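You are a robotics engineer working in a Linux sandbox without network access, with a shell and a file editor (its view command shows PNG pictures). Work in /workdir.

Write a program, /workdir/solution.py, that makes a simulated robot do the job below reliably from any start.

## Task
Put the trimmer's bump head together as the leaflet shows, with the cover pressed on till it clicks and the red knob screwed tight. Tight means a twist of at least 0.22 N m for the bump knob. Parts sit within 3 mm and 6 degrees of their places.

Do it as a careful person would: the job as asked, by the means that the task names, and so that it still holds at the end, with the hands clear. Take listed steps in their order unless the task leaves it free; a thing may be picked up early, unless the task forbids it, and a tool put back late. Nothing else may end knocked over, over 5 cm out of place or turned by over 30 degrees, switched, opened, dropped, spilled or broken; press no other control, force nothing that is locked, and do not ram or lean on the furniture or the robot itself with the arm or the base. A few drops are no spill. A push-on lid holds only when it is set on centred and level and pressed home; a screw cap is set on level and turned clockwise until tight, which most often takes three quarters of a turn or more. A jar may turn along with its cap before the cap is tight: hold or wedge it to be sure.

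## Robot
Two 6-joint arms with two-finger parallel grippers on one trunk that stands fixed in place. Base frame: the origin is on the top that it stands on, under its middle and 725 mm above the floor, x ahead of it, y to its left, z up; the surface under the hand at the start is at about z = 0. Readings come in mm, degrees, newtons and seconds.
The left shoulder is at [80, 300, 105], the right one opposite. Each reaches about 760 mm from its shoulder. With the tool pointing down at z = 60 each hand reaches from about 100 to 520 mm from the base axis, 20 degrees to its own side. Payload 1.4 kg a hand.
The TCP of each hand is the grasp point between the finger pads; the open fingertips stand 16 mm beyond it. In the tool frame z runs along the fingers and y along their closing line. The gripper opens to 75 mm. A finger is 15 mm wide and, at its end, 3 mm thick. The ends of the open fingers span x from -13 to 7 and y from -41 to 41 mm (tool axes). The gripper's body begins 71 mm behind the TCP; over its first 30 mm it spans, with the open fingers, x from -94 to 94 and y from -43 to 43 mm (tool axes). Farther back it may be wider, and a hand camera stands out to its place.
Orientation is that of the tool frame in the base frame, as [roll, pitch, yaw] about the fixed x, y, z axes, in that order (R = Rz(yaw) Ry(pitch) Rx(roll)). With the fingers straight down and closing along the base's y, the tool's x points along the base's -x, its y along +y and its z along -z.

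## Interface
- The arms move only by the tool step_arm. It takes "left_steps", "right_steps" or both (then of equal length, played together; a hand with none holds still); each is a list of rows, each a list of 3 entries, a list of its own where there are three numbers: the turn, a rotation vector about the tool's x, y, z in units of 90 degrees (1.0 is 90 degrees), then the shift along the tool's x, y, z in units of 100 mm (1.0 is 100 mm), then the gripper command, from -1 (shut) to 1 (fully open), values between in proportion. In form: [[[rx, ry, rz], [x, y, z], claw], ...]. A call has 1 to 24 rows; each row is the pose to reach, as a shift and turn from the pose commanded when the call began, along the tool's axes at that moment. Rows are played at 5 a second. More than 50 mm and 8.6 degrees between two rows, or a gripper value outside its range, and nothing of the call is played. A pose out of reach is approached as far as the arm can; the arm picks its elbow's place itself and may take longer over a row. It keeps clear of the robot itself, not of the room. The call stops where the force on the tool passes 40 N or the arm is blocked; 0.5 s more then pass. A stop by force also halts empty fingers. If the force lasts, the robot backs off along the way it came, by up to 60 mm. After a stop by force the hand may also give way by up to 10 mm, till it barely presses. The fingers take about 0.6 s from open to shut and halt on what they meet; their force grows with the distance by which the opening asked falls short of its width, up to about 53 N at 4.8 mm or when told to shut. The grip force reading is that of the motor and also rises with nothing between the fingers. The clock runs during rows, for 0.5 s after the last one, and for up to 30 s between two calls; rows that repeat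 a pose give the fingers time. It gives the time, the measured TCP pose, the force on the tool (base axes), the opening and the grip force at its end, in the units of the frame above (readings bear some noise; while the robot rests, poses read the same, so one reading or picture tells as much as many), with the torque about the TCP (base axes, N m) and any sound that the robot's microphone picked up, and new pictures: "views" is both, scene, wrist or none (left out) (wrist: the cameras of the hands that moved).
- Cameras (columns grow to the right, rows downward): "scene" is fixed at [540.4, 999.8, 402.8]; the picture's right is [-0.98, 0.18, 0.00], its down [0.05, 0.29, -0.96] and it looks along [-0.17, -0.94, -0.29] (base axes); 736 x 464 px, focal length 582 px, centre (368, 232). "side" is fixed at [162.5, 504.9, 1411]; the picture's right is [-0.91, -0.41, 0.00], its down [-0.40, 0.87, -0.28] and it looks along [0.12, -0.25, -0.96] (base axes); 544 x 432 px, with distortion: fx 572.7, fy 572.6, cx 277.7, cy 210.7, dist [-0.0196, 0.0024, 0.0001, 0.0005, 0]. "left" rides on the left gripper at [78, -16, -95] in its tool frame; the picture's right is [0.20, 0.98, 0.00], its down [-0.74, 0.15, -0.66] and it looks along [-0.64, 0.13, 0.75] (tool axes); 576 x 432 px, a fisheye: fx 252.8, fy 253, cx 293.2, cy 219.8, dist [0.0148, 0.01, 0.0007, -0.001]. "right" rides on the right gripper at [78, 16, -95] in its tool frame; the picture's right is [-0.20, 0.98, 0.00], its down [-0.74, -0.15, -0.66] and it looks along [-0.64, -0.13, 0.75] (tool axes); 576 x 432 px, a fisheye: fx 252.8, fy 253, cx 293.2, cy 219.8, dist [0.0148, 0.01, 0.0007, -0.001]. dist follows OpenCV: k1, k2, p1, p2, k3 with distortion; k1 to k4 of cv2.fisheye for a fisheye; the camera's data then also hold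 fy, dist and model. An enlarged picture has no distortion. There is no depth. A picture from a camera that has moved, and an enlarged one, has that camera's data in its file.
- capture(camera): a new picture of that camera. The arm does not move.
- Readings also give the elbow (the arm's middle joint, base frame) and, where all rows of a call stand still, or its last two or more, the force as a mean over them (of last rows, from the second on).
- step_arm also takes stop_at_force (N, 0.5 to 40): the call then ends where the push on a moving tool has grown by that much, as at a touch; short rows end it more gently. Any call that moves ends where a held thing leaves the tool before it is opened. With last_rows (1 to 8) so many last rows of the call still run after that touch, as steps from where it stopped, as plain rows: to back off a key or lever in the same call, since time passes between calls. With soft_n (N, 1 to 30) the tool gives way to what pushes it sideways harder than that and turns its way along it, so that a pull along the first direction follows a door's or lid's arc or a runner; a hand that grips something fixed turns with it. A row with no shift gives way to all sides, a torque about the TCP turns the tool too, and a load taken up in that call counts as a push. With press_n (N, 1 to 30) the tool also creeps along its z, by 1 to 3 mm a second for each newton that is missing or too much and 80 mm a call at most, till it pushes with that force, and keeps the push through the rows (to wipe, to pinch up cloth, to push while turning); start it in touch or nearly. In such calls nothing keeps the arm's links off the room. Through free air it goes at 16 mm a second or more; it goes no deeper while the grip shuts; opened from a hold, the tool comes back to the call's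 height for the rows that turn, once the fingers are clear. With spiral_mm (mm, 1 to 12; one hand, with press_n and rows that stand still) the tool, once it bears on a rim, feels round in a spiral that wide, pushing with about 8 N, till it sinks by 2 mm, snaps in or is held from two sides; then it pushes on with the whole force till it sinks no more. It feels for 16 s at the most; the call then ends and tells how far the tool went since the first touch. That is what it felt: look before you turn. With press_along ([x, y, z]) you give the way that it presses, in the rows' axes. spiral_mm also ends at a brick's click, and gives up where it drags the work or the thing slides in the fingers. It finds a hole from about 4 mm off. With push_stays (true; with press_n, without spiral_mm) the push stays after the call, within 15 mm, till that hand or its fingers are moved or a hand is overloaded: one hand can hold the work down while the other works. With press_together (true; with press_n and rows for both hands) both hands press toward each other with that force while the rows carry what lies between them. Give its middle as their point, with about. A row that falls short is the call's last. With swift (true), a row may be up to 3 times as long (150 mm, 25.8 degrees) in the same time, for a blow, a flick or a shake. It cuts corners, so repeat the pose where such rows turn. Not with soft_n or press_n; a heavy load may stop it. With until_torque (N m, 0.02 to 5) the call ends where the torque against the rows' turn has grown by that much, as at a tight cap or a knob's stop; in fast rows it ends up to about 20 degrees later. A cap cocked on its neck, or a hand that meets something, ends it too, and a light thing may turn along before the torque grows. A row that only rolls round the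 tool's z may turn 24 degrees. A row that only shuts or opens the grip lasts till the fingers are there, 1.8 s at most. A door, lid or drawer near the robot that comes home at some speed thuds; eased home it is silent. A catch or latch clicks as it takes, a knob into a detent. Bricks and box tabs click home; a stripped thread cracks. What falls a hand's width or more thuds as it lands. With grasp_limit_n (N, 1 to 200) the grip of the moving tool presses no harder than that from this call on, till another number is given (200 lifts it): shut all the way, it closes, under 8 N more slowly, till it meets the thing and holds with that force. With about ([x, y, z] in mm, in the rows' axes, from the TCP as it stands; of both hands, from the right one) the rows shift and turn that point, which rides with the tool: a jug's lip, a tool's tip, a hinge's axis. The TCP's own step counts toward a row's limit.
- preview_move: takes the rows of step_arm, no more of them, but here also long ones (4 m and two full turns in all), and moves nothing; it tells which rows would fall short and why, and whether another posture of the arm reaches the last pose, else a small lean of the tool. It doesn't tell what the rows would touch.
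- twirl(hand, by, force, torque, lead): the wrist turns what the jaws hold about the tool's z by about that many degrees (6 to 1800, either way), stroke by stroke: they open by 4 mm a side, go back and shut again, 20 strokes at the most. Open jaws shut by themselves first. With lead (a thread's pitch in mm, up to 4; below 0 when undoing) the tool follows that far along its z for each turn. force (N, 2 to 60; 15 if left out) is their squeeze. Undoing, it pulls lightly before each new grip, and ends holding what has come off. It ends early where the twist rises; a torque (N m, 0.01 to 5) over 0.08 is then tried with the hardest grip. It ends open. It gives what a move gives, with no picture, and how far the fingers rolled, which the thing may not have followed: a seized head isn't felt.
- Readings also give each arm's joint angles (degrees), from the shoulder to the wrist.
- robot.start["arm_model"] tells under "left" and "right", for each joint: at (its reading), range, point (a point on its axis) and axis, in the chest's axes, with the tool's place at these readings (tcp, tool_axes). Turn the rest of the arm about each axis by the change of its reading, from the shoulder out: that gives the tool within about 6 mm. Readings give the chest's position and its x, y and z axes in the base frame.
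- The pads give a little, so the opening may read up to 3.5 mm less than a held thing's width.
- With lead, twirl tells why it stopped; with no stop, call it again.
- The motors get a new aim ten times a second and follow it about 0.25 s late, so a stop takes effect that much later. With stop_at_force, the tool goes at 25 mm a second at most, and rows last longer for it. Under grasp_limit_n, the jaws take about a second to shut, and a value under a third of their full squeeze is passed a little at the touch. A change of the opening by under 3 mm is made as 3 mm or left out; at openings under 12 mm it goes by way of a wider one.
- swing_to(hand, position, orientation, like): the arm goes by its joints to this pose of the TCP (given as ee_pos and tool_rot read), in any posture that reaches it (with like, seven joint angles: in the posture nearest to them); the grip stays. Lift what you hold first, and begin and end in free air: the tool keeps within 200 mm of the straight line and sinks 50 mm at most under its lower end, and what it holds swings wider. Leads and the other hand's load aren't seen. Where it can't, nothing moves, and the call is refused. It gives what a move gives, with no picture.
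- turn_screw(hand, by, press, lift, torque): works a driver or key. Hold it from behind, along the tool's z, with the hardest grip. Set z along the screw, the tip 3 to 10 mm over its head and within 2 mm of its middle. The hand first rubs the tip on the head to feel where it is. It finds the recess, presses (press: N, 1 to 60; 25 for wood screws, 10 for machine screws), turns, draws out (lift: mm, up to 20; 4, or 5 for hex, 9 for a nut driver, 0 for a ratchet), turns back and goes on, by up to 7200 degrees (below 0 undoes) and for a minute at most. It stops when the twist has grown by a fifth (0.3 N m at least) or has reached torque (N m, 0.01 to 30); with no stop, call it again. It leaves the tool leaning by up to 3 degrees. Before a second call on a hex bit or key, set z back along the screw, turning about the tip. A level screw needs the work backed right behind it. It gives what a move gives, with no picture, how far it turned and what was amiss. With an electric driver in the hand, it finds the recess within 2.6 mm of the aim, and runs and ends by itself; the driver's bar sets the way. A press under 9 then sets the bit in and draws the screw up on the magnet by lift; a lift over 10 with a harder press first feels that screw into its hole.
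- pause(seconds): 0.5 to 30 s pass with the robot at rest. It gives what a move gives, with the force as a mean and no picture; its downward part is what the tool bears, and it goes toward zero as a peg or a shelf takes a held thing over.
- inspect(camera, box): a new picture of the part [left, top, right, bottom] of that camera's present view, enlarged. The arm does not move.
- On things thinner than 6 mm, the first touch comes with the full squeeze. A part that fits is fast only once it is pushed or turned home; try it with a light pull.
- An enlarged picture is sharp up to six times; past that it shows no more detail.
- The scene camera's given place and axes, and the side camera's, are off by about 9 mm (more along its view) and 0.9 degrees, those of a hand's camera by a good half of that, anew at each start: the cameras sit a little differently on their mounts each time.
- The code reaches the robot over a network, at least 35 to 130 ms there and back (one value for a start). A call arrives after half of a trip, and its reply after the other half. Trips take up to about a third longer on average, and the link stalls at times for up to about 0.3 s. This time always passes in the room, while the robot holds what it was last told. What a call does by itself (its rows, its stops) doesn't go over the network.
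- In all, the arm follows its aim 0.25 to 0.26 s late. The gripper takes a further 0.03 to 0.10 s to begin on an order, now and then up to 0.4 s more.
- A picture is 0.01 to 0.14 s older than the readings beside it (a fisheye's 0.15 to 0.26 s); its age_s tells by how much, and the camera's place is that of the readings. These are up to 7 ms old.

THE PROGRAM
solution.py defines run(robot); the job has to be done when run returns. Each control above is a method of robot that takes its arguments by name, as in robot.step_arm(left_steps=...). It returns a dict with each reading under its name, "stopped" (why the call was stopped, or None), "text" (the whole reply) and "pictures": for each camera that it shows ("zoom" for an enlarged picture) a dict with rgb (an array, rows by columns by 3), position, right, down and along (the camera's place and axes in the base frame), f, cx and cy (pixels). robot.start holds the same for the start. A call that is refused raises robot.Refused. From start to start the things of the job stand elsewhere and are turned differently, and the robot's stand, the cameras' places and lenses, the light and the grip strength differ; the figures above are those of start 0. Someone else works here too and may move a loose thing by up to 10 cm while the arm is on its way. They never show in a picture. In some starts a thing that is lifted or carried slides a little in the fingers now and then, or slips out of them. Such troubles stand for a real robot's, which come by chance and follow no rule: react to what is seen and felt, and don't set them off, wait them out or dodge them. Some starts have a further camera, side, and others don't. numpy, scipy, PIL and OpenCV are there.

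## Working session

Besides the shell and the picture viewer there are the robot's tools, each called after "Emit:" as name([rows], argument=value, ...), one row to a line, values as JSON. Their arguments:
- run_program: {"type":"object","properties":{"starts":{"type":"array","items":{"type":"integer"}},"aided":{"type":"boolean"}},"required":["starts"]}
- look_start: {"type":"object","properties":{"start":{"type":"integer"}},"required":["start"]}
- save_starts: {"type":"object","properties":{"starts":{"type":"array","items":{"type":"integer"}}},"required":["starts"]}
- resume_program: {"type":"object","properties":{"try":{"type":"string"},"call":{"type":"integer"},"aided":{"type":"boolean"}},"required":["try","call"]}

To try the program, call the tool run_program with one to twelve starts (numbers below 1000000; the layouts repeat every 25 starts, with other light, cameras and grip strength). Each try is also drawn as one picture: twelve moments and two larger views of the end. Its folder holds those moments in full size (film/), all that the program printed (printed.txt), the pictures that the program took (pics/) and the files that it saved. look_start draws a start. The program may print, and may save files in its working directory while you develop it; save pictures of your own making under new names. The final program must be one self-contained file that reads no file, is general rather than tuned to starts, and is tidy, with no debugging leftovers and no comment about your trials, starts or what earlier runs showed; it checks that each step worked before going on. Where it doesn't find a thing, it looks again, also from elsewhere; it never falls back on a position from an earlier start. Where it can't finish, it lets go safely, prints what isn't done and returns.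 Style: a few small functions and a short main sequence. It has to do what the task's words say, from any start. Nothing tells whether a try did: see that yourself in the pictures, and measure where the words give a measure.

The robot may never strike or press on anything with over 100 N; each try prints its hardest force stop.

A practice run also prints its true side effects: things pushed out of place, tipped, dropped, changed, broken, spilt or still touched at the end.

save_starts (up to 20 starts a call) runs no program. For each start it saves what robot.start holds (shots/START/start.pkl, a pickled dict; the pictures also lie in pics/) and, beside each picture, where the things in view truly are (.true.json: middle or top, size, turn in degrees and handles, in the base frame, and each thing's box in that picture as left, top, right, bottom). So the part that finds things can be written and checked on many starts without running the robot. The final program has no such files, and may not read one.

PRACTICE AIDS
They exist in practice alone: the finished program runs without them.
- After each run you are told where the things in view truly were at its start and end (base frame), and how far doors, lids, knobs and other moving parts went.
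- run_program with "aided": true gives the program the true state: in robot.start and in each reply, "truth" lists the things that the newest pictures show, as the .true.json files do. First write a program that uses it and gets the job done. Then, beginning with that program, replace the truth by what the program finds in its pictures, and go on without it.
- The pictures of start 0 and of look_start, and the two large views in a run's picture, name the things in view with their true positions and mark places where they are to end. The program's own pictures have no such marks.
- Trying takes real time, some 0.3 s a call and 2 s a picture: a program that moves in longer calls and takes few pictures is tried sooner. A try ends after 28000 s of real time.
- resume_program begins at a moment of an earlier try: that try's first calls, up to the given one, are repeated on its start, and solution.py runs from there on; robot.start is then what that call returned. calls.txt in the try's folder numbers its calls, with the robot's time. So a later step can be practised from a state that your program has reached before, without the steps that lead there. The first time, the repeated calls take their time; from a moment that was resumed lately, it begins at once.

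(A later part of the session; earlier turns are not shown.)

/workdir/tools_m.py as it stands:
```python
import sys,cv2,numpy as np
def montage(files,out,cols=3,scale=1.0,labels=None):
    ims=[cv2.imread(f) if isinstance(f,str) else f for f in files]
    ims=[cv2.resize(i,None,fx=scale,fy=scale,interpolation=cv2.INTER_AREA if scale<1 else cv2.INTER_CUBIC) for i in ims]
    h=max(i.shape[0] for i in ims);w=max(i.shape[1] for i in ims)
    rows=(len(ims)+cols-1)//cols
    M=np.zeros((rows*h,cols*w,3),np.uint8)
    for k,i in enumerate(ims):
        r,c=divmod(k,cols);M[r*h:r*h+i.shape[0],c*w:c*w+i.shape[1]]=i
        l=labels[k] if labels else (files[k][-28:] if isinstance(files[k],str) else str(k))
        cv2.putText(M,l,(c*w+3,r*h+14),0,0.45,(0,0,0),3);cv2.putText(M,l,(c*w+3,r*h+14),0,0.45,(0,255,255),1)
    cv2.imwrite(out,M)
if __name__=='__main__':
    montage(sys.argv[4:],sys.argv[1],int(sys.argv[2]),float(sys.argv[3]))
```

View /workdir/tmp/m1.png

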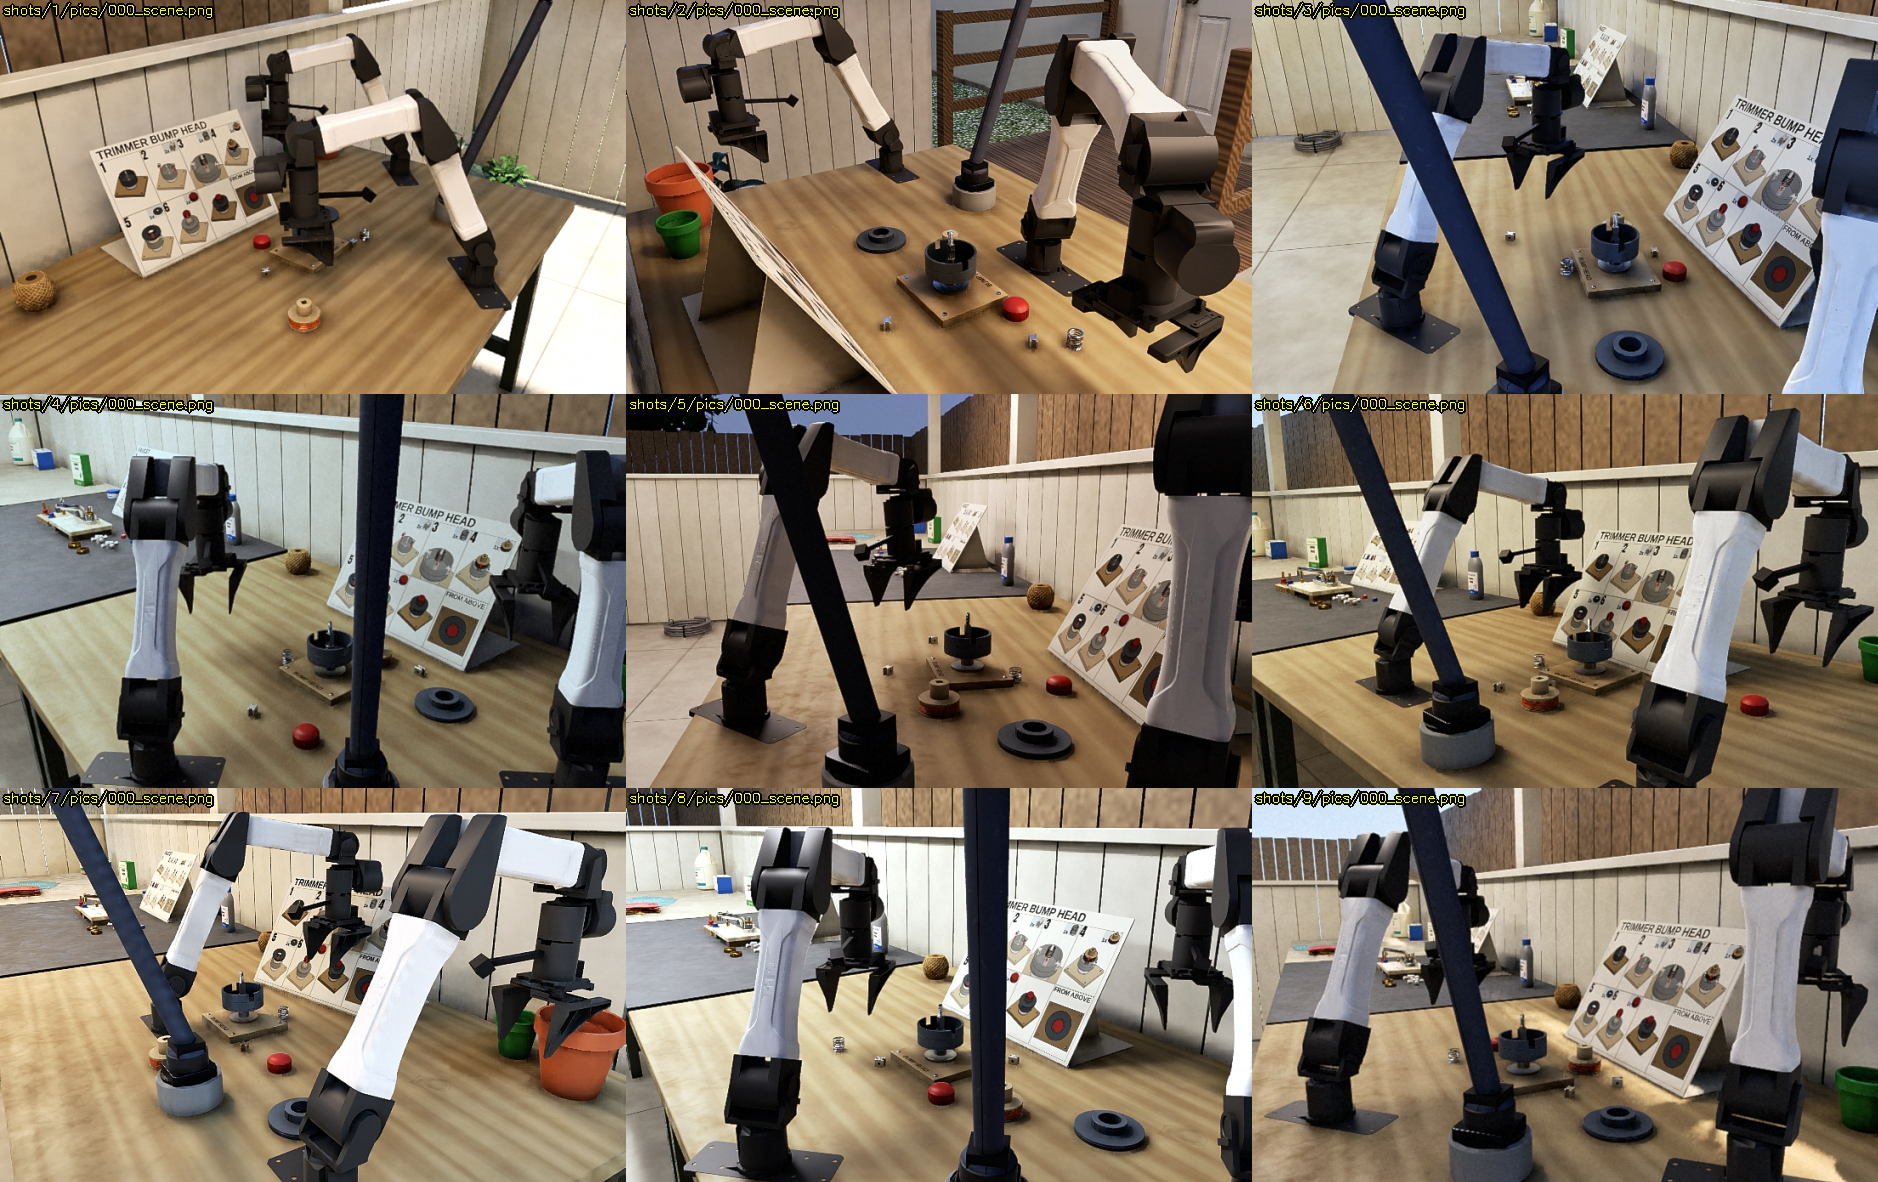

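View /workdir/tmp/m2.png

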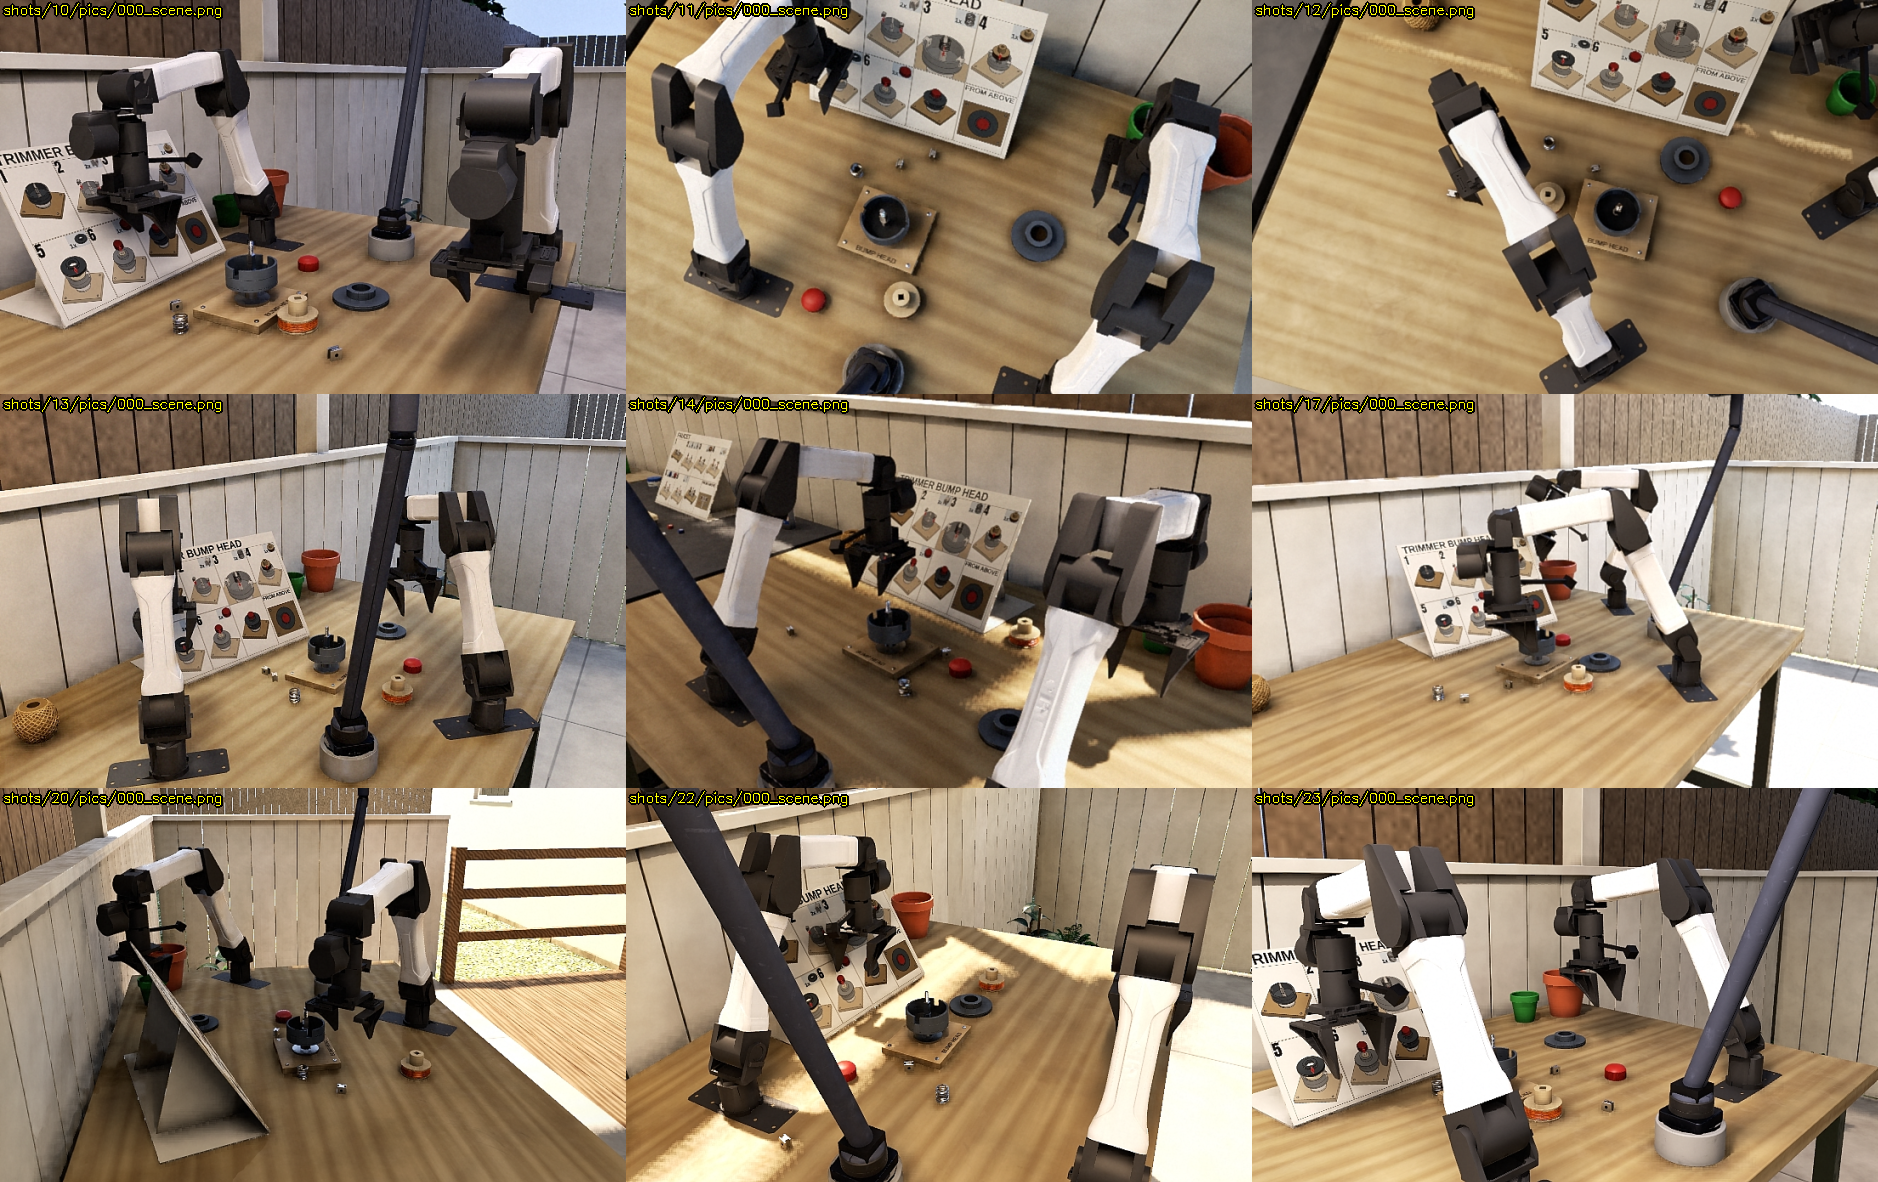

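```bash
cd /workdir; ls -R runs/003_start0; cat runs/003_start0/printed.txt runs/003_start0/calls.txt; python3 -c "
import cv2,glob
for f in sorted(glob.glob('runs/003_start0/pics/*.png')): print(f,cv2.imread(f).shape)"; cat runs/003_start0/pics/*zoom.json | head -c 1500
```

```text
runs/003_start0:
calls.txt
film
film.png
pics
printed.txt
solution.py

runs/003_start0/film:
00_0s.png
01_0s.png
02_0s.png
03_0s.png
04_0s.png
05_0s.png
06_2s.png
07_2s.png
08_2s.png
09_2s.png
10_2s.png
11_2s.png

runs/003_start0/pics:
000_left.json
000_left.png
000_right.json
000_right.png
000_scene.json
000_scene.png
000_side.json
000_side.png
001_zoom.json
001_zoom.png
002_zoom.json
002_zoom.png
003_zoom.json
003_zoom.png
004_zoom.json
004_zoom.png
005_zoom.json
005_zoom.png
006_zoom.json
006_zoom.png
007_zoom.json
007_zoom.png
008_zoom.json
008_zoom.png
009_zoom.json
009_zoom.png
010_zoom.json
010_zoom.png
011_zoom.json
011_zoom.png
012_zoom.json
012_zoom.png
013_zoom.json
013_zoom.png
014_zoom.json
014_zoom.png
1.97 times; it has an f, cx and cy of its own
1 0.1 s inspect
2 0.2 s inspect
3 0.4 s inspect
4 0.5 s inspect
5 0.6 s inspect
6 0.8 s inspect
7 0.9 s inspect
8 1.0 s inspect
9 1.1 s inspect
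10 1.3 s inspect
11 1.4 s inspect
12 1.5 s inspect
13 1.6 s inspect
14 1.8 s inspect
runs/003_start0/pics/000_left.png (432, 576, 3)
runs/003_start0/pics/000_right.png (432, 576, 3)
runs/003_start0/pics/000_scene.png (464, 736, 3)
runs/003_start0/pics/000_side.png (432, 544, 3)
runs/003_start0/pics/001_zoom.png (464, 736, 3)
runs/003_start0/pics/002_zoom.png (464, 736, 3)
runs/003_start0/pics/003_zoom.png (464, 736, 3)
runs/003_start0/pics/004_zoom.png (464, 736, 3)
runs/003_start0/pics/005_zoom.png (464, 736, 3)
runs/003_start0/pics/006_zoom.png (464, 736, 3)
runs/003_start0/pics/007_zoom.png (464, 736, 3)
runs/003_start0/pics/008_zoom.png (464, 736, 3)
runs/003_start0/pics/009_zoom.png (464, 736, 3)
runs/003_start0/pics/010_zoom.png (464, 736, 3)
runs/003_start0/pics/011_zoom.png (464, 736, 3)
runs/003_start0/pics/012_zoom.png (464, 736, 3)
runs/003_start0/pics/013_zoom.png (576, 576, 3)
runs/003_start0/pics/014_zoom.png (576, 576, 3)
{"position": [540.4, 999.8, 402.8], "right": [-0.9845, 0.1755, 0.0], "down": [0.0511, 0.2866, -0.9567], "along": [-0.1679, -0.9418, -0.2911], "f": 1149.3, "cx": 726.6, "cy": 201.4, "age_s": 0.019}{"position": [540.4, 999.8, 402.8], "right": [-0.9845, 0.1755, 0.0], "down": [0.0511, 0.2866, -0.9567], "along": [-0.1679, -0.9418, -0.2911], "f": 3376.0, "cx": 2009.4, "cy": 359.6, "age_s": 0.039}{"position": [540.4, 999.8, 402.8], "right": [-0.9845, 0.1755, 0.0], "down": [0.0511, 0.2866, -0.9567], "along": [-0.1679, -0.9418, -0.2911], "f": 3376.0, "cx": 1603.4, "cy": 417.6, "age_s": 0.035}{"position": [540.4, 999.8, 402.8], "right": [-0.9845, 0.1755, 0.0], "down": [0.0511, 0.2866, -0.9567], "along": [-0.1679, -0.9418, -0.2911], "f": 3177.4, "cx": 1257.8, "cy": 447.6, "age_s": 0.031}{"position": [540.4, 999.8, 402.8], "right": [-0.9845, 0.1755,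 0.0], "down": [0.0511, 0.2866, -0.9567], "along": [-0.1679, -0.9418, -0.2911], "f": 3601.1, "cx": 1098.0, "cy": 569.2, "age_s": 0.028}{"position": [540.4, 999.8, 402.8], "right": [-0.9845, 0.1755, 0.0], "down": [0.0511, 0.2866, -0.9567], "along": [-0.1679, -0.9418, -0.2911], "f": 2700.8, "cx": 1472.3, "cy": -60.3, "age_s": 0.024}{"position": [540.4, 999.8, 402.8], "right": [-0.9845, 0.1755, 0.0], "down": [0.0511, 0.2866, -0.9567], "along": [-0.1679, -0.9418, -0.2911], "f": 3177.4, "cx": 1353.3, "cy": 10.9, "age_s": 0.02}{"position": [540.4, 999.8, 402.8], "right": [-0.9845, 0.1755, 0.0], "down": [0.0511, 0.2866, -0.9567], "along": [-0.1679, -
```

View /workdir/runs/003_start0/film.png

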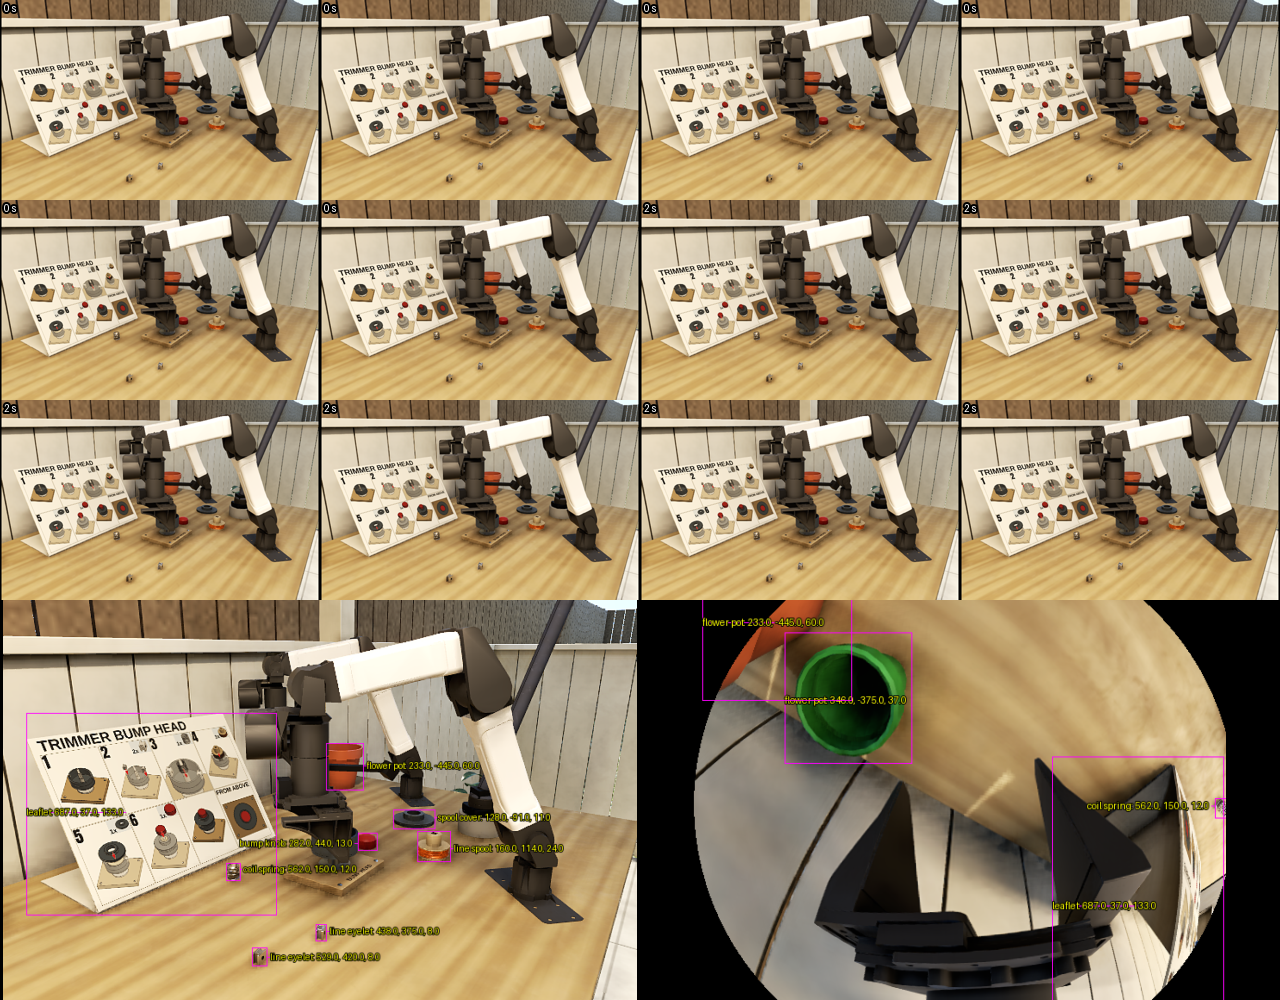

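```bash
cd /workdir; python3 tools_m.py tmp/m1.png 2 1 runs/003_start0/pics/00{2,3,4,5,6,7}_zoom.png; python3 tools_m.py tmp/m2.png 2 1 runs/003_start0/pics/0{08,09,10,11,13,14}_zoom.png; cat runs/003_start0/pics/01[34]_zoom.json
```

```text
{"position": [321.2, 281.8, 209.1], "right": [-0.2026, 0.9792, 0.0036], "down": [0.7569, 0.1543, 0.6351], "along": [0.6213, 0.1314, -0.7724], "f": 279.3, "cx": 598.7, "cy": 598.7, "age_s": 0.237}{"position": [321.2, 281.8, 209.1], "right": [-0.2026, 0.9792, 0.0036], "down": [0.7569, 0.1543, 0.6351], "along": [0.6213, 0.1314, -0.7724], "f": 1880.6, "cx": -238.2, "cy": 544.6, "age_s": 0.247}
```

View /workdir/tmp/m1.png

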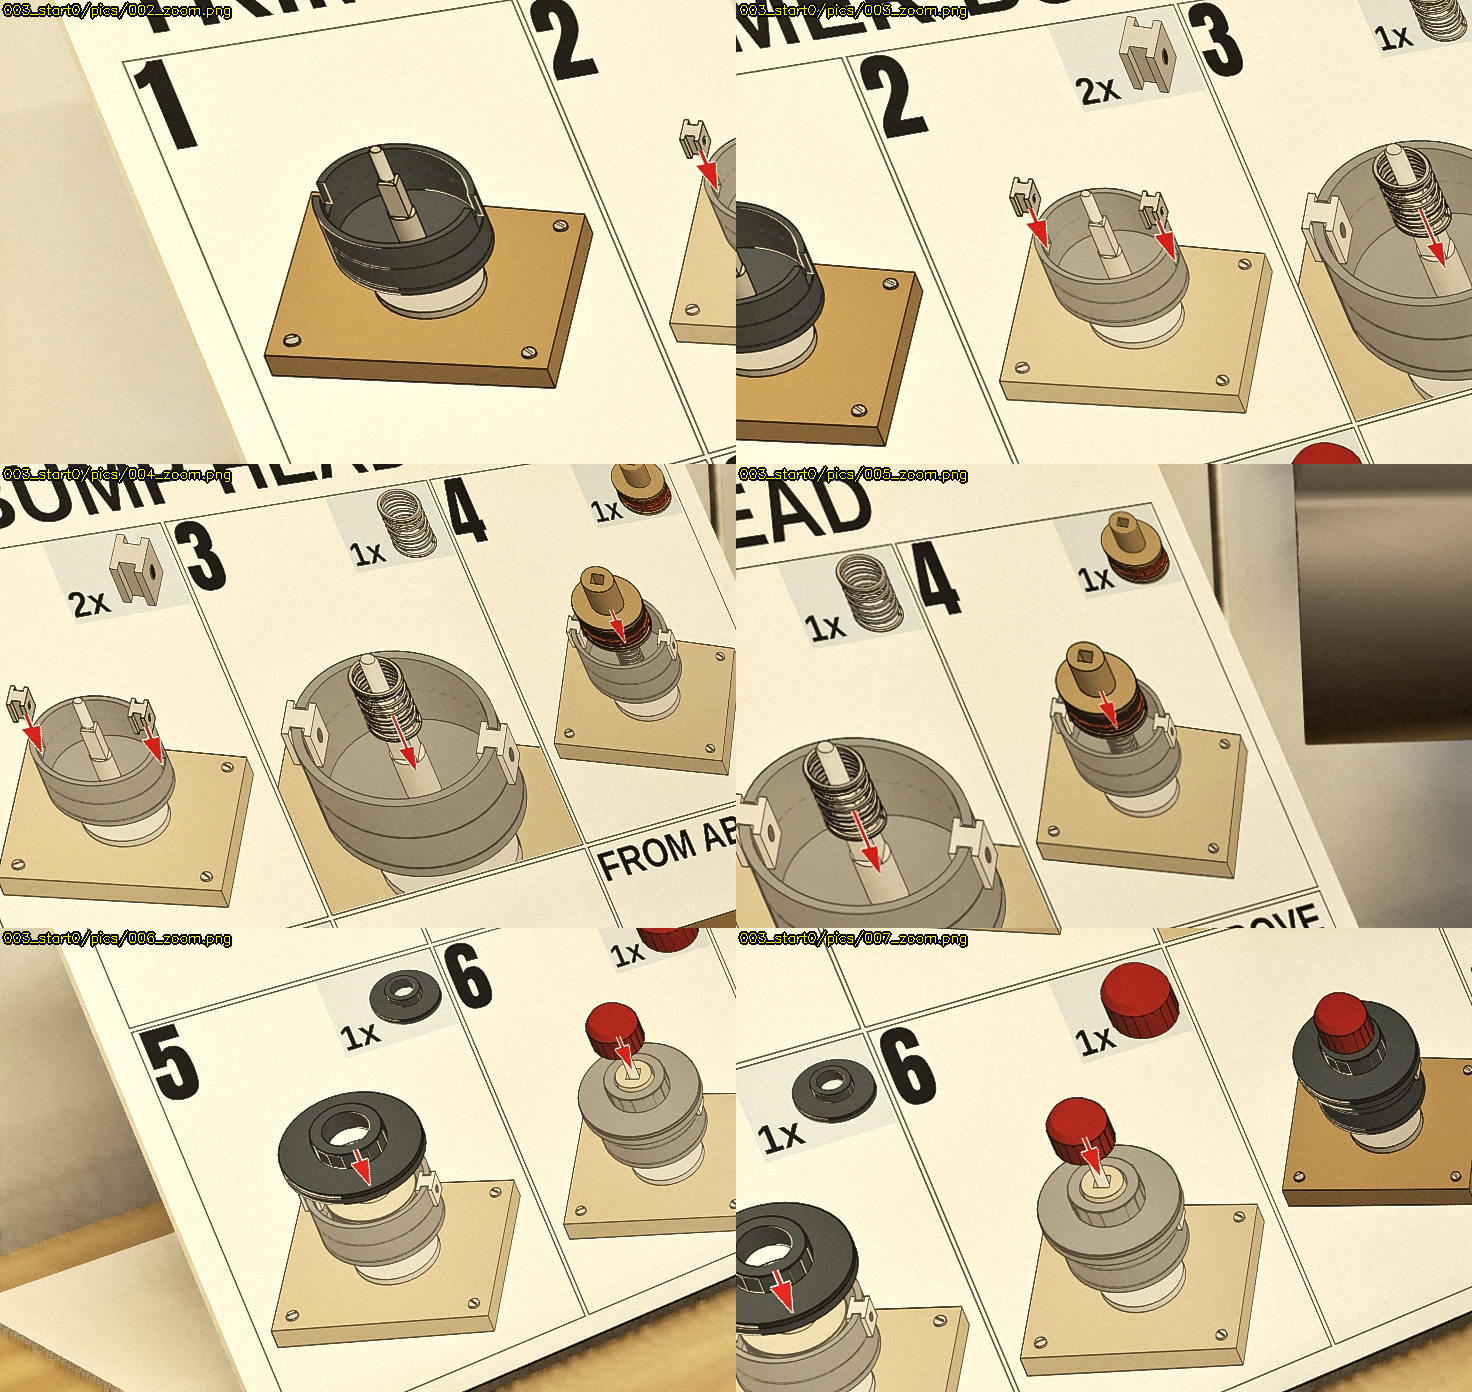

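View /workdir/tmp/m2.png

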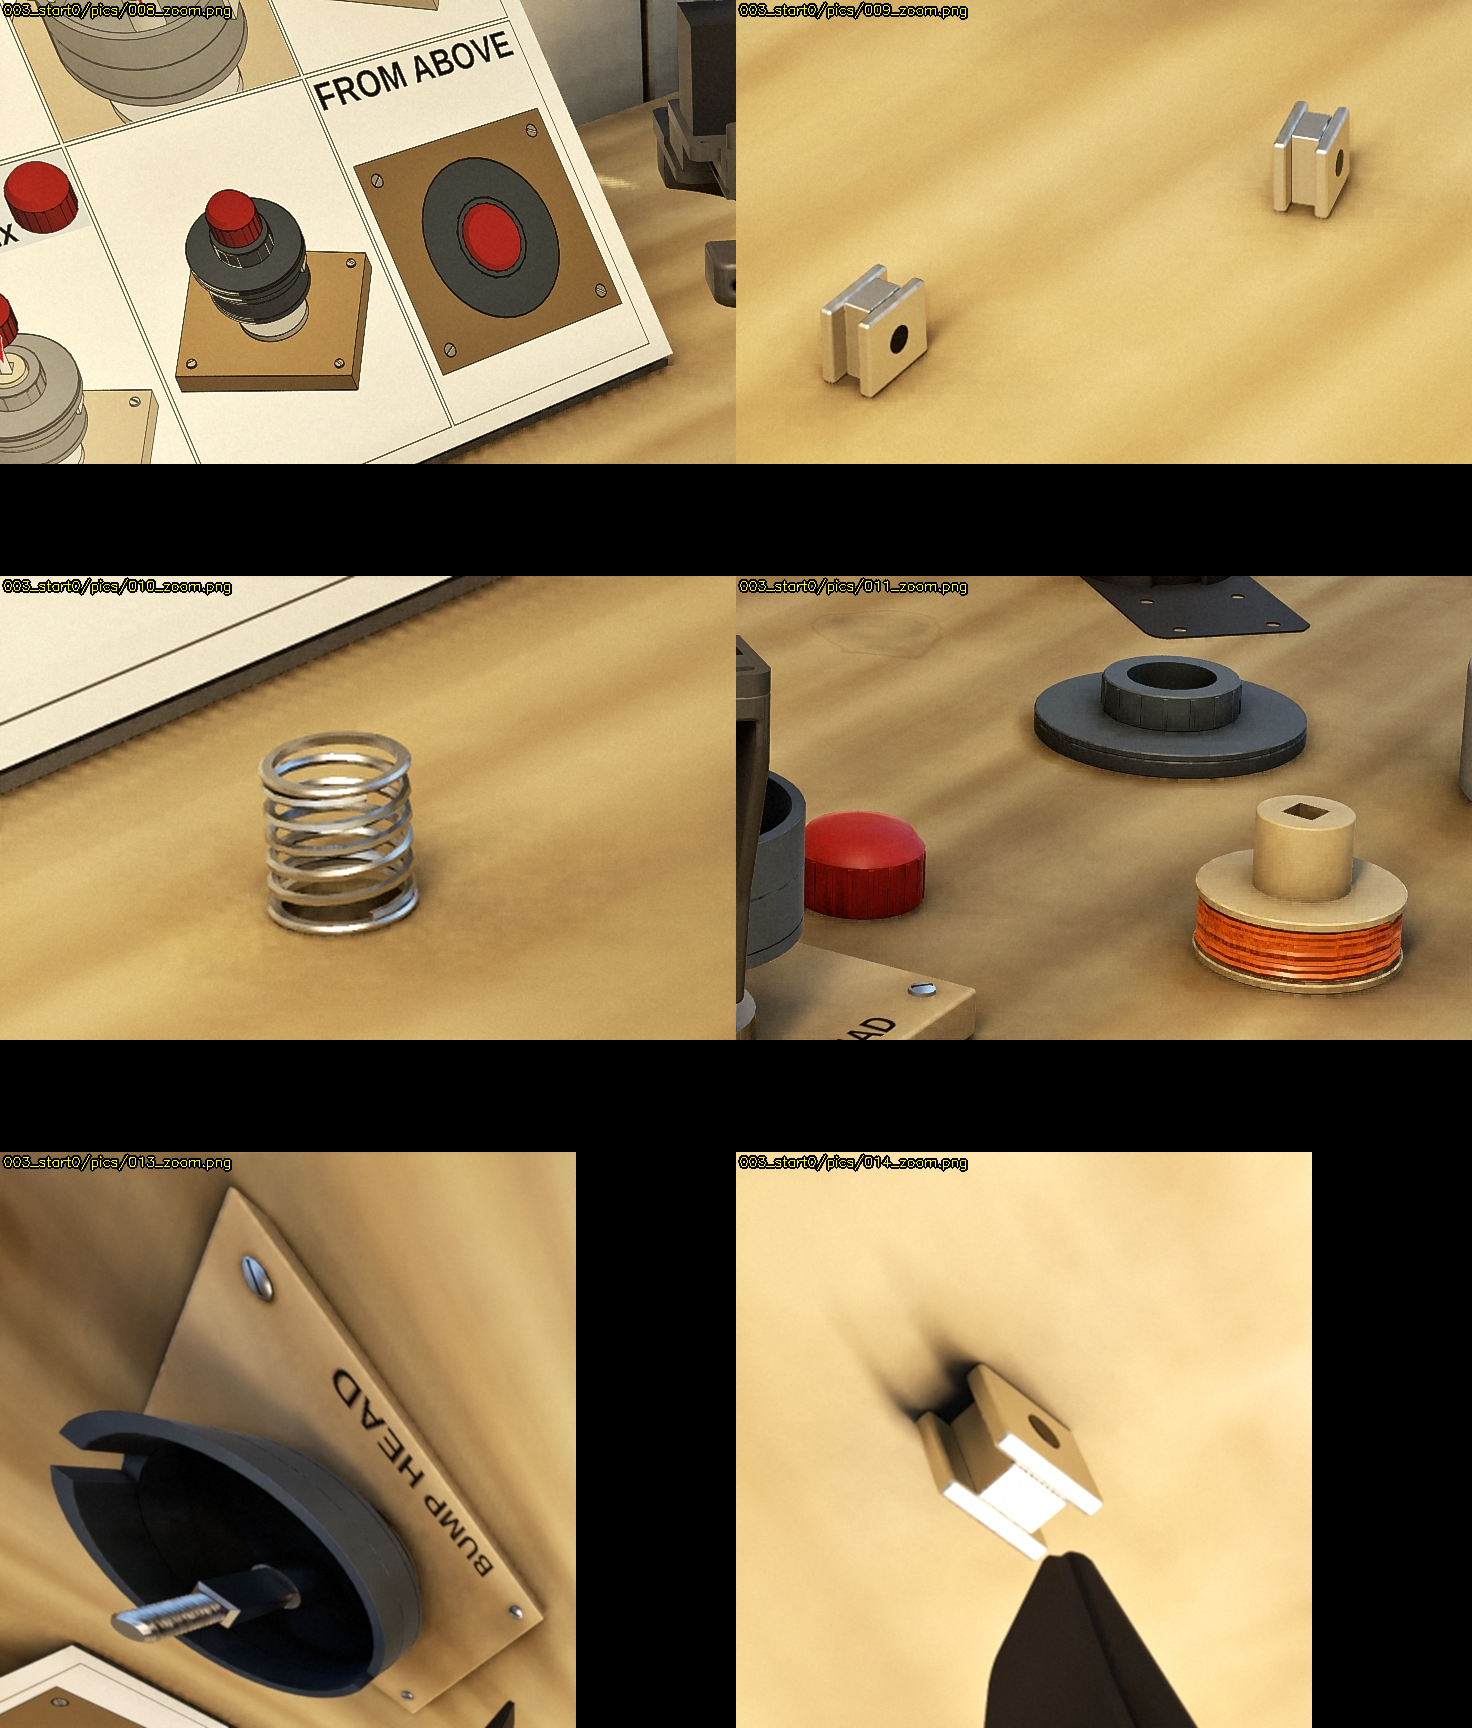

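```bash
cd /workdir; cat > solution.py <<'E'
import numpy as np, json, time
def run(robot):
    print([k for k in robot.start], [a for a in dir(robot) if not a.startswith('_')])
    print(json.dumps(robot.start.get("truth")))
    rows=[[[0,0,0],[0,0,-0.25*(i+1)],1] for i in range(4)]
    r=robot.step_arm(left_steps=rows,views="both")
    print(r["text"]); print(list(r))
    print(json.dumps(r.get("truth")))
    r=robot.preview_move(left_steps=[[[0,0,0],[0,0,-1.5],1],[[0,0,0],[-2,0,-1.5],1],[[0,0,0],[-3,0,-0.5],1]])
    print(r["text"]); print(list(r))
    r=robot.capture(camera="left")
    print(r["text"]); print(list(r))
    r=robot.pause(seconds=1)
    print(r["text"]); print(list(r))
    r=robot.inspect(camera="left",box=[200,100,400,300])
    print(r["text"]); print(list(r))
E
```

```text
(no output)
```

Emit:
run_program(starts=[0], aided=true)

```text
start 0: the program ran to its end; ended at 3 s after 5 calls; force stops 0; side effects: none; picture: runs/004_start0/film.png
truly, at the start (base frame, mm): line eyelet middle [529.0, 420.0, 8.0], turned -40.0 degrees; line eyelet middle [438.0, 375.0, 8.0], turned -25.0 degrees; coil spring middle [562.0, 150.0, 12.0], turned 115.0 degrees; line spool middle [160.0, 114.0, 24.0], turned -54.0 degrees; spool cover middle [128.0, -91.0, 11.0], turned -47.0 degrees; bump knob middle [282.0, 44.0, 13.0], turned 31.0 degrees; flower pot middle [346.0, -375.0, 37.0], turned -135.0 degrees; flower pot middle [233.0, -445.0, 60.0], turned -135.0 degrees; leaflet middle [687.0, 37.0, 133.0], turned -137.0 degrees
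truly, at the end (base frame, mm): line eyelet middle [529.0, 420.0, 8.0], turned -40.0 degrees; line eyelet middle [438.0, 375.0, 8.0], turned -25.0 degrees; coil spring middle [562.0, 150.0, 12.0], turned 115.0 degrees; line spool middle [160.0, 114.0, 24.0], turned -54.0 degrees; spool cover middle [128.0, -91.0, 11.0], turned -47.0 degrees; bump knob middle [282.0, 44.0, 13.0], turned 31.0 degrees; flower pot middle [346.0, -375.0, 37.0], turned -135.0 degrees; flower pot middle [233.0, -445.0, 60.0], turned -135.0 degrees; leaflet middle [687.0, 37.0, 133.0], turned -137.0 degrees
 [22.0, 22.0, 24.0], "yaw": 115.0, "tilt": 0, "foot_top_z": [0.0, 24.0]}, {"name": "line spool", "centre": [160.0, 114.0, 24.0], "size": [62.0, 62.0, 47.0], "yaw": -54.0, "tilt": 0, "foot_top_z": [0.0, 47.0]}, {"name": "spool cover", "centre": [128.0, -91.0, 11.0], "size": [98.0, 98.0, 22.0], "yaw": -47.0, "tilt": 0, "foot_top_z": [0.0, 23.0]}, {"name": "bump knob", "centre": [282.0, 44.0, 13.0], "size": [42.0, 42.0, 26.0], "yaw": 31.0, "tilt": 0, "foot_top_z": [0.0, 26.0]}, {"name": "flower pot", "centre": [346.0, -375.0, 37.0], "size": [80.0, 80.0, 74.0], "yaw": -135.0, "tilt": 0, "foot_top_z": [0.0, 74.0]}, {"name": "flower pot", "centre": [233.0, -445.0, 60.0], "size": [130.0, 130.0, 120.0], "yaw": -135.0, "tilt": 0, "foot_top_z": [0.0, 120.0]}, {"name": "leaflet", "centre": [687.0, 37.0, 133.0], "size": [420.0, 193.0, 265.0], "yaw": -137.0, "tilt": 0, "foot_top_z": [0.0, 265.0]}]
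left hand would fall short: row 1, 2, 3 (row 1: joint 4 at its end (1 is at the shoulder); short by 149.0 mm and 0.0 degrees; no clear posture reaches the last pose from here)
['stopped', 'text', 'left hand would fall short', 'truth', 'pictures']
taken
['stopped', 'text', 'taken', 'truth', 'pictures']
t: 2.9
left_ee_pos: [395.7, 296.7, 146.4]
left_tool_rot: [-179.7, -1.3, -179.9]
left_contact_force: [-3.4, 0.4, -1.9]
left_mean force: [-2.51, -0.12, -0.78]
left_ft_torque: [-0.01, -0.05, -0.02]
left_width: 75.0
left_gripper_force: 0.0
left_joint angles: [0.4, 26.2, 0.0, 67.5, 87.6, 89.7, 0.5]
left_elbow: [196.9, 299.2, 342.0]
right_ee_pos: [395.3, -296.9, 120.9]
right_tool_rot: [179.9, -2.6, 179.9]
right_contact_force: [1.3, -0.5, 0.1]
right_mean force: [0.09, -0.02, 0.06]
right_ft_torque: [0.01, -0.03, 0.0]
right_width: 75.0
right_gripper_force: 0.1
right_joint angles: [0.4, 26.7, 0.0, 73.0, 82.9, 89.8, 0.5]
right_elbow: [199.0, -299.0, 340.9]
chest position: [0.1, 0.0, 105.2]
chest axes: [[1.0, 0.0, 0.0], [0.0, 1.0, 0.0], [0.0, 0.0, 1.0]]
['stopped', 'text', 't', 'left_ee_pos', 'left_tool_rot', 'left_contact_force', 'left_mean force', 'left_ft_torque', 'left_width', 'left_gripper_force', 'left_joint angles', 'left_elbow', 'right_ee_pos', 'right_tool_rot', 'right_contact_force', 'right_mean force', 'right_ft_torque', 'right_width', 'right_gripper_force', 'right_joint angles', 'right_elbow', 'chest position', 'chest axes', 'truth', 'pictures']
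2.53 times; it has an f, cx and cy of its own
['stopped', 'text', '2.53 times; it has an f, cx and cy of its own', 'truth', 'pictures']
```

```bash
cd /workdir; cat runs/*/printed.txt | cut -c1-1500
```

```text
1.97 times; it has an f, cx and cy of its own
['stopped', 'text', 't', 'left_ee_pos', 'left_tool_rot', 'left_contact_force', 'left_ft_torque', 'left_width', 'left_gripper_force', 'left_joint angles', 'left_elbow', 'right_ee_pos', 'right_tool_rot', 'right_contact_force', 'right_ft_torque', 'right_width', 'right_gripper_force', 'right_joint angles', 'right_elbow', 'chest position', 'chest axes', 'truth', 'pictures', 'arm_model'] ['Refused', 'start']
[{"name": "line eyelet", "centre": [529.0, 420.0, 8.0], "size": [12.0, 18.0, 16.0], "yaw": -40.0, "tilt": 0, "foot_top_z": [0.0, 16.0]}, {"name": "line eyelet", "centre": [438.0, 375.0, 8.0], "size": [12.0, 18.0, 16.0], "yaw": -25.0, "tilt": 0, "foot_top_z": [0.0, 16.0]}, {"name": "coil spring", "centre": [562.0, 150.0, 12.0], "size": [22.0, 22.0, 24.0], "yaw": 115.0, "tilt": 0, "foot_top_z": [0.0, 24.0]}, {"name": "line spool", "centre": [160.0, 114.0, 24.0], "size": [62.0, 62.0, 47.0], "yaw": -54.0, "tilt": 0, "foot_top_z": [0.0, 47.0]}, {"name": "spool cover", "centre": [128.0, -91.0, 11.0], "size": [98.0, 98.0, 22.0], "yaw": -47.0, "tilt": 0, "foot_top_z": [0.0, 23.0]}, {"name": "bump knob", "centre": [282.0, 44.0, 13.0], "size": [42.0, 42.0, 26.0], "yaw": 31.0, "tilt": 0, "foot_top_z": [0.0, 26.0]}, {"name": "flower pot", "centre": [346.0, -375.0, 37.0], "size": [80.0, 80.0, 74.0], "yaw": -135.0, "tilt": 0, "foot_top_z": [0.0, 74.0]}, {"name": "flower pot", "centre": [233.0, -445.0, 60.0], "size": [130.0, 130.0, 120.0], "yaw": -135.0, "tilt": 0, "foot_top_z": [0.0, 120.0]}, {"name": "leaflet", "centre": [687.0, 37.0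, 133.0], "size": [420.0, 193.0, 265.0], "yaw": -137.0, "tilt": 0, "foot_top_z": [0.0, 265.0]}]
t: 1.0
left_ee_pos: [395.6, 296.7, 146.4]
left_tool_rot: [-179.7, -1.3, -179.9]
left_contact_force: [-1.5, 1.3, -1.1]
left_ft_torque: [-0.02, -0.02, 0.0]
left_width: 75.0
left_gripper_force: 0.0
left_joint angles: [0.4, 26.2, 0.0, 67.5, 87.6, 89.7, 0.5]
left_elbow: [196.9, 299.2, 342.0]
left hand out of reach, approached as far as the arm can: row 2 (row 2: joint 4 at its end (1 is at the shoulder); short by 17.0 mm and 0.0 degrees)
right_ee_pos: [395.3, -296.9, 120.9]
right_tool_rot: [179.9, -2.6, 179.9]
right_contact_force: [0.0, -0.5, -0.2]
right_ft_torque: [0.02, -0.01, -0.02]
right_width: 75.0
right_gripper_force: 0.0
right_joint angles: [0.4, 26.7, 0.0, 73.0, 82.9, 89.8, 0.5]
right_elbow: [199.0, -299.0, 340.9]
left joints allow a turn about the tool's z of: [120.0, -120.0]
chest position: [0.1, 0.0, 105.2]
chest axes: [[1.0, 0.0, 0.0], [0.0, 1.0, 0.0], [0.0, 0.0, 1.0]]
['stopped', 'text', 't', 'left_ee_pos', 'left_tool_rot', 'left_contact_force', 'left_ft_torque', 'left_width', 'left_gripper_force', 'left_joint angles', 'left_elbow', 'left hand out of reach, approached as far as the arm can', 'right_ee_pos', 'right_tool_rot', 'right_contact_force', 'right_ft_torque', 'right_width', 'right_gripper_force', 'right_joint angles', 'right_elbow', "left joints allow a turn about the tool's z of", 'chest position', 'chest axes', 'truth', 'pictures']
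[{"name": "line eyelet", "centre": [529.0, 420.0, 8.0], "size": [12.0, 18.0, 16.0], "yaw": -40.0, "tilt": 0, "foot_top_z": [0.0, 16.0]}, {"name": "line eyelet", "centre": [438.0, 375.0, 8.0], "size": [12.0, 18.0, 16.0], "yaw": -25.0, "tilt": 0, "foot_top_z": [0.0, 16.0]}, {"name": "coil spring", "centre": [562.0, 150.0, 12.0], "size": [22.0, 22.0, 24.0], "yaw": 115.0, "tilt": 0, "foot_top_z": [0.0, 24.0]}, {"name": "line spool", "centre": [160.0, 114.0, 24.0], "size": [62.0, 62.0, 47.0], "yaw": -54.0, "tilt": 0, "foot_top_z": [0.0, 47.0]}, {"name": "spool cover", "centre": [128.0, -91.0, 11.0], "size": [98.0, 98.0, 22.0], "yaw": -47.0, "tilt": 0, "foot_top_z": [0.0, 23.0]}, {"name": "bump knob", "centre": [282.0, 44.0, 13.0], "size": [42.0, 42.0, 26.0], "yaw": 31.0, "tilt": 0, "foot_top_z": [0.0, 26.0]}, {"name": "flower pot", "centre": [346.0, -375.0, 37.0], "size": [80.0, 80.0, 74.0], "yaw": -135.0, "tilt": 0, "foot_top_z": [0.0, 74.0]}, {"name": "flower pot", "centre": [233.0, -445.0, 60.0], "size": [130.0, 130.0, 120.0], "yaw": -135.0, "tilt": 0, "foot_top_z": [0.0, 120.0]}, {"name": "leaflet", "centre": [687.0, 37.0, 133.0], "size": [420.0, 193.0, 265.0], "yaw": -137.0, "tilt": 0, "foot_top_z": [0.0, 265.0]}]
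left hand would fall short: row 1, 2, 3 (row 1: joint 4 at its end (1 is at the shoulder); short by 149.0 mm and 0.0 degrees; no clear posture reaches the last pose from here)
['stopped', 'text', 'left hand would fall short', 'truth', 'pictures']
taken
['stopped', 'text', 'taken', 'truth', 'pictures']
t: 2.9
left_ee_pos: [395.7, 296.7, 146.4]
left_tool_rot: [-179.7, -1.3, -179.9]
left_contact_force: [-3.4, 0.4, -1.9]
left_mean force: [-2.51, -0.12, -0.78]
left_ft_torque: [-0.01, -0.05, -0.02]
left_width: 75.0
left_gripper_force: 0.0
left_joint angles: [0.4, 26.2, 0.0, 67.5, 87.6, 89.7, 0.5]
left_elbow: [196.9, 299.2, 342.0]
right_ee_pos: [395.3, -296.9, 120.9]
right_tool_rot: [179.9, -2.6, 179.9]
right_contact_force: [1.3, -0.5, 0.1]
right_mean force: [0.09, -0.02, 0.06]
right_ft_torque: [0.01, -0.03, 0.0]
right_width: 75.0
right_gripper_force: 0.1
right_joint angles: [0.4, 26.7, 0.0, 73.0, 82.9, 89.8, 0.5]
right_elbow: [199.0, -299.0, 340.9]
chest position: [0.1, 0.0, 105.2]
chest axes: [[1.0, 0.0, 0.0], [0.0, 1.0, 0.0], [0.0, 0.0, 1.0]]
['stopped', 'text', 't', 'left_ee_pos', 'left_tool_rot', 'left_contact_force', 'left_mean force', 'left_ft_torque', 'left_width', 'left_gripper_force', 'left_joint angles', 'left_elbow', 'right_ee_pos', 'right_tool_rot', 'right_contact_force', 'right_mean force', 'right_ft_torque', 'right_width', 'right_gripper_force', 'right_joint angles', 'right_elbow', 'chest position', 'chest axes', 'truth', 'pictures']
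2.53 times; it has an f, cx and cy of its own
['stopped', 'text', '2.53 times; it has an f, cx and cy of its own', 'truth', 'pictures']
```

Emit:
look_start(start=11)

```text
t: 0.0
left_ee_pos: [398.2, 296.7, 111.8]
left_tool_rot: [-179.8, -1.2, -179.9]
left_contact_force: [-0.4, 0.2, 0.6]
left_ft_torque: [-0.04, 0.0, -0.01]
left_width: 74.9
left_gripper_force: 0.1
left_joint angles: [0.4, 25.8, 0.0, 76.1, 79.3, 89.7, 0.5]
left_elbow: [195.0, 298.9, 343.1]
right_ee_pos: [395.0, -296.7, 120.4]
right_tool_rot: [179.8, -2.6, 180.0]
right_contact_force: [0.9, 0.0, 0.0]
right_ft_torque: [-0.01, 0.03, -0.04]
right_width: 74.9
right_gripper_force: 0.0
right_joint angles: [0.4, 26.6, 0.0, 73.2, 82.8, 89.8, 0.4]
right_elbow: [198.0, -299.0, 341.1]
chest position: [-0.0, -0.2, 105.0]
chest axes: [[1.0, 0.0, 0.0], [0.0, 1.0, 0.0], [0.0, 0.0, 1.0]]
pictures: runs/005_start11/pics/000_scene.png, runs/005_start11/pics/000_right.png, runs/005_start11/pics/000_left.png, runs/005_start11/pics/000_side.png
```

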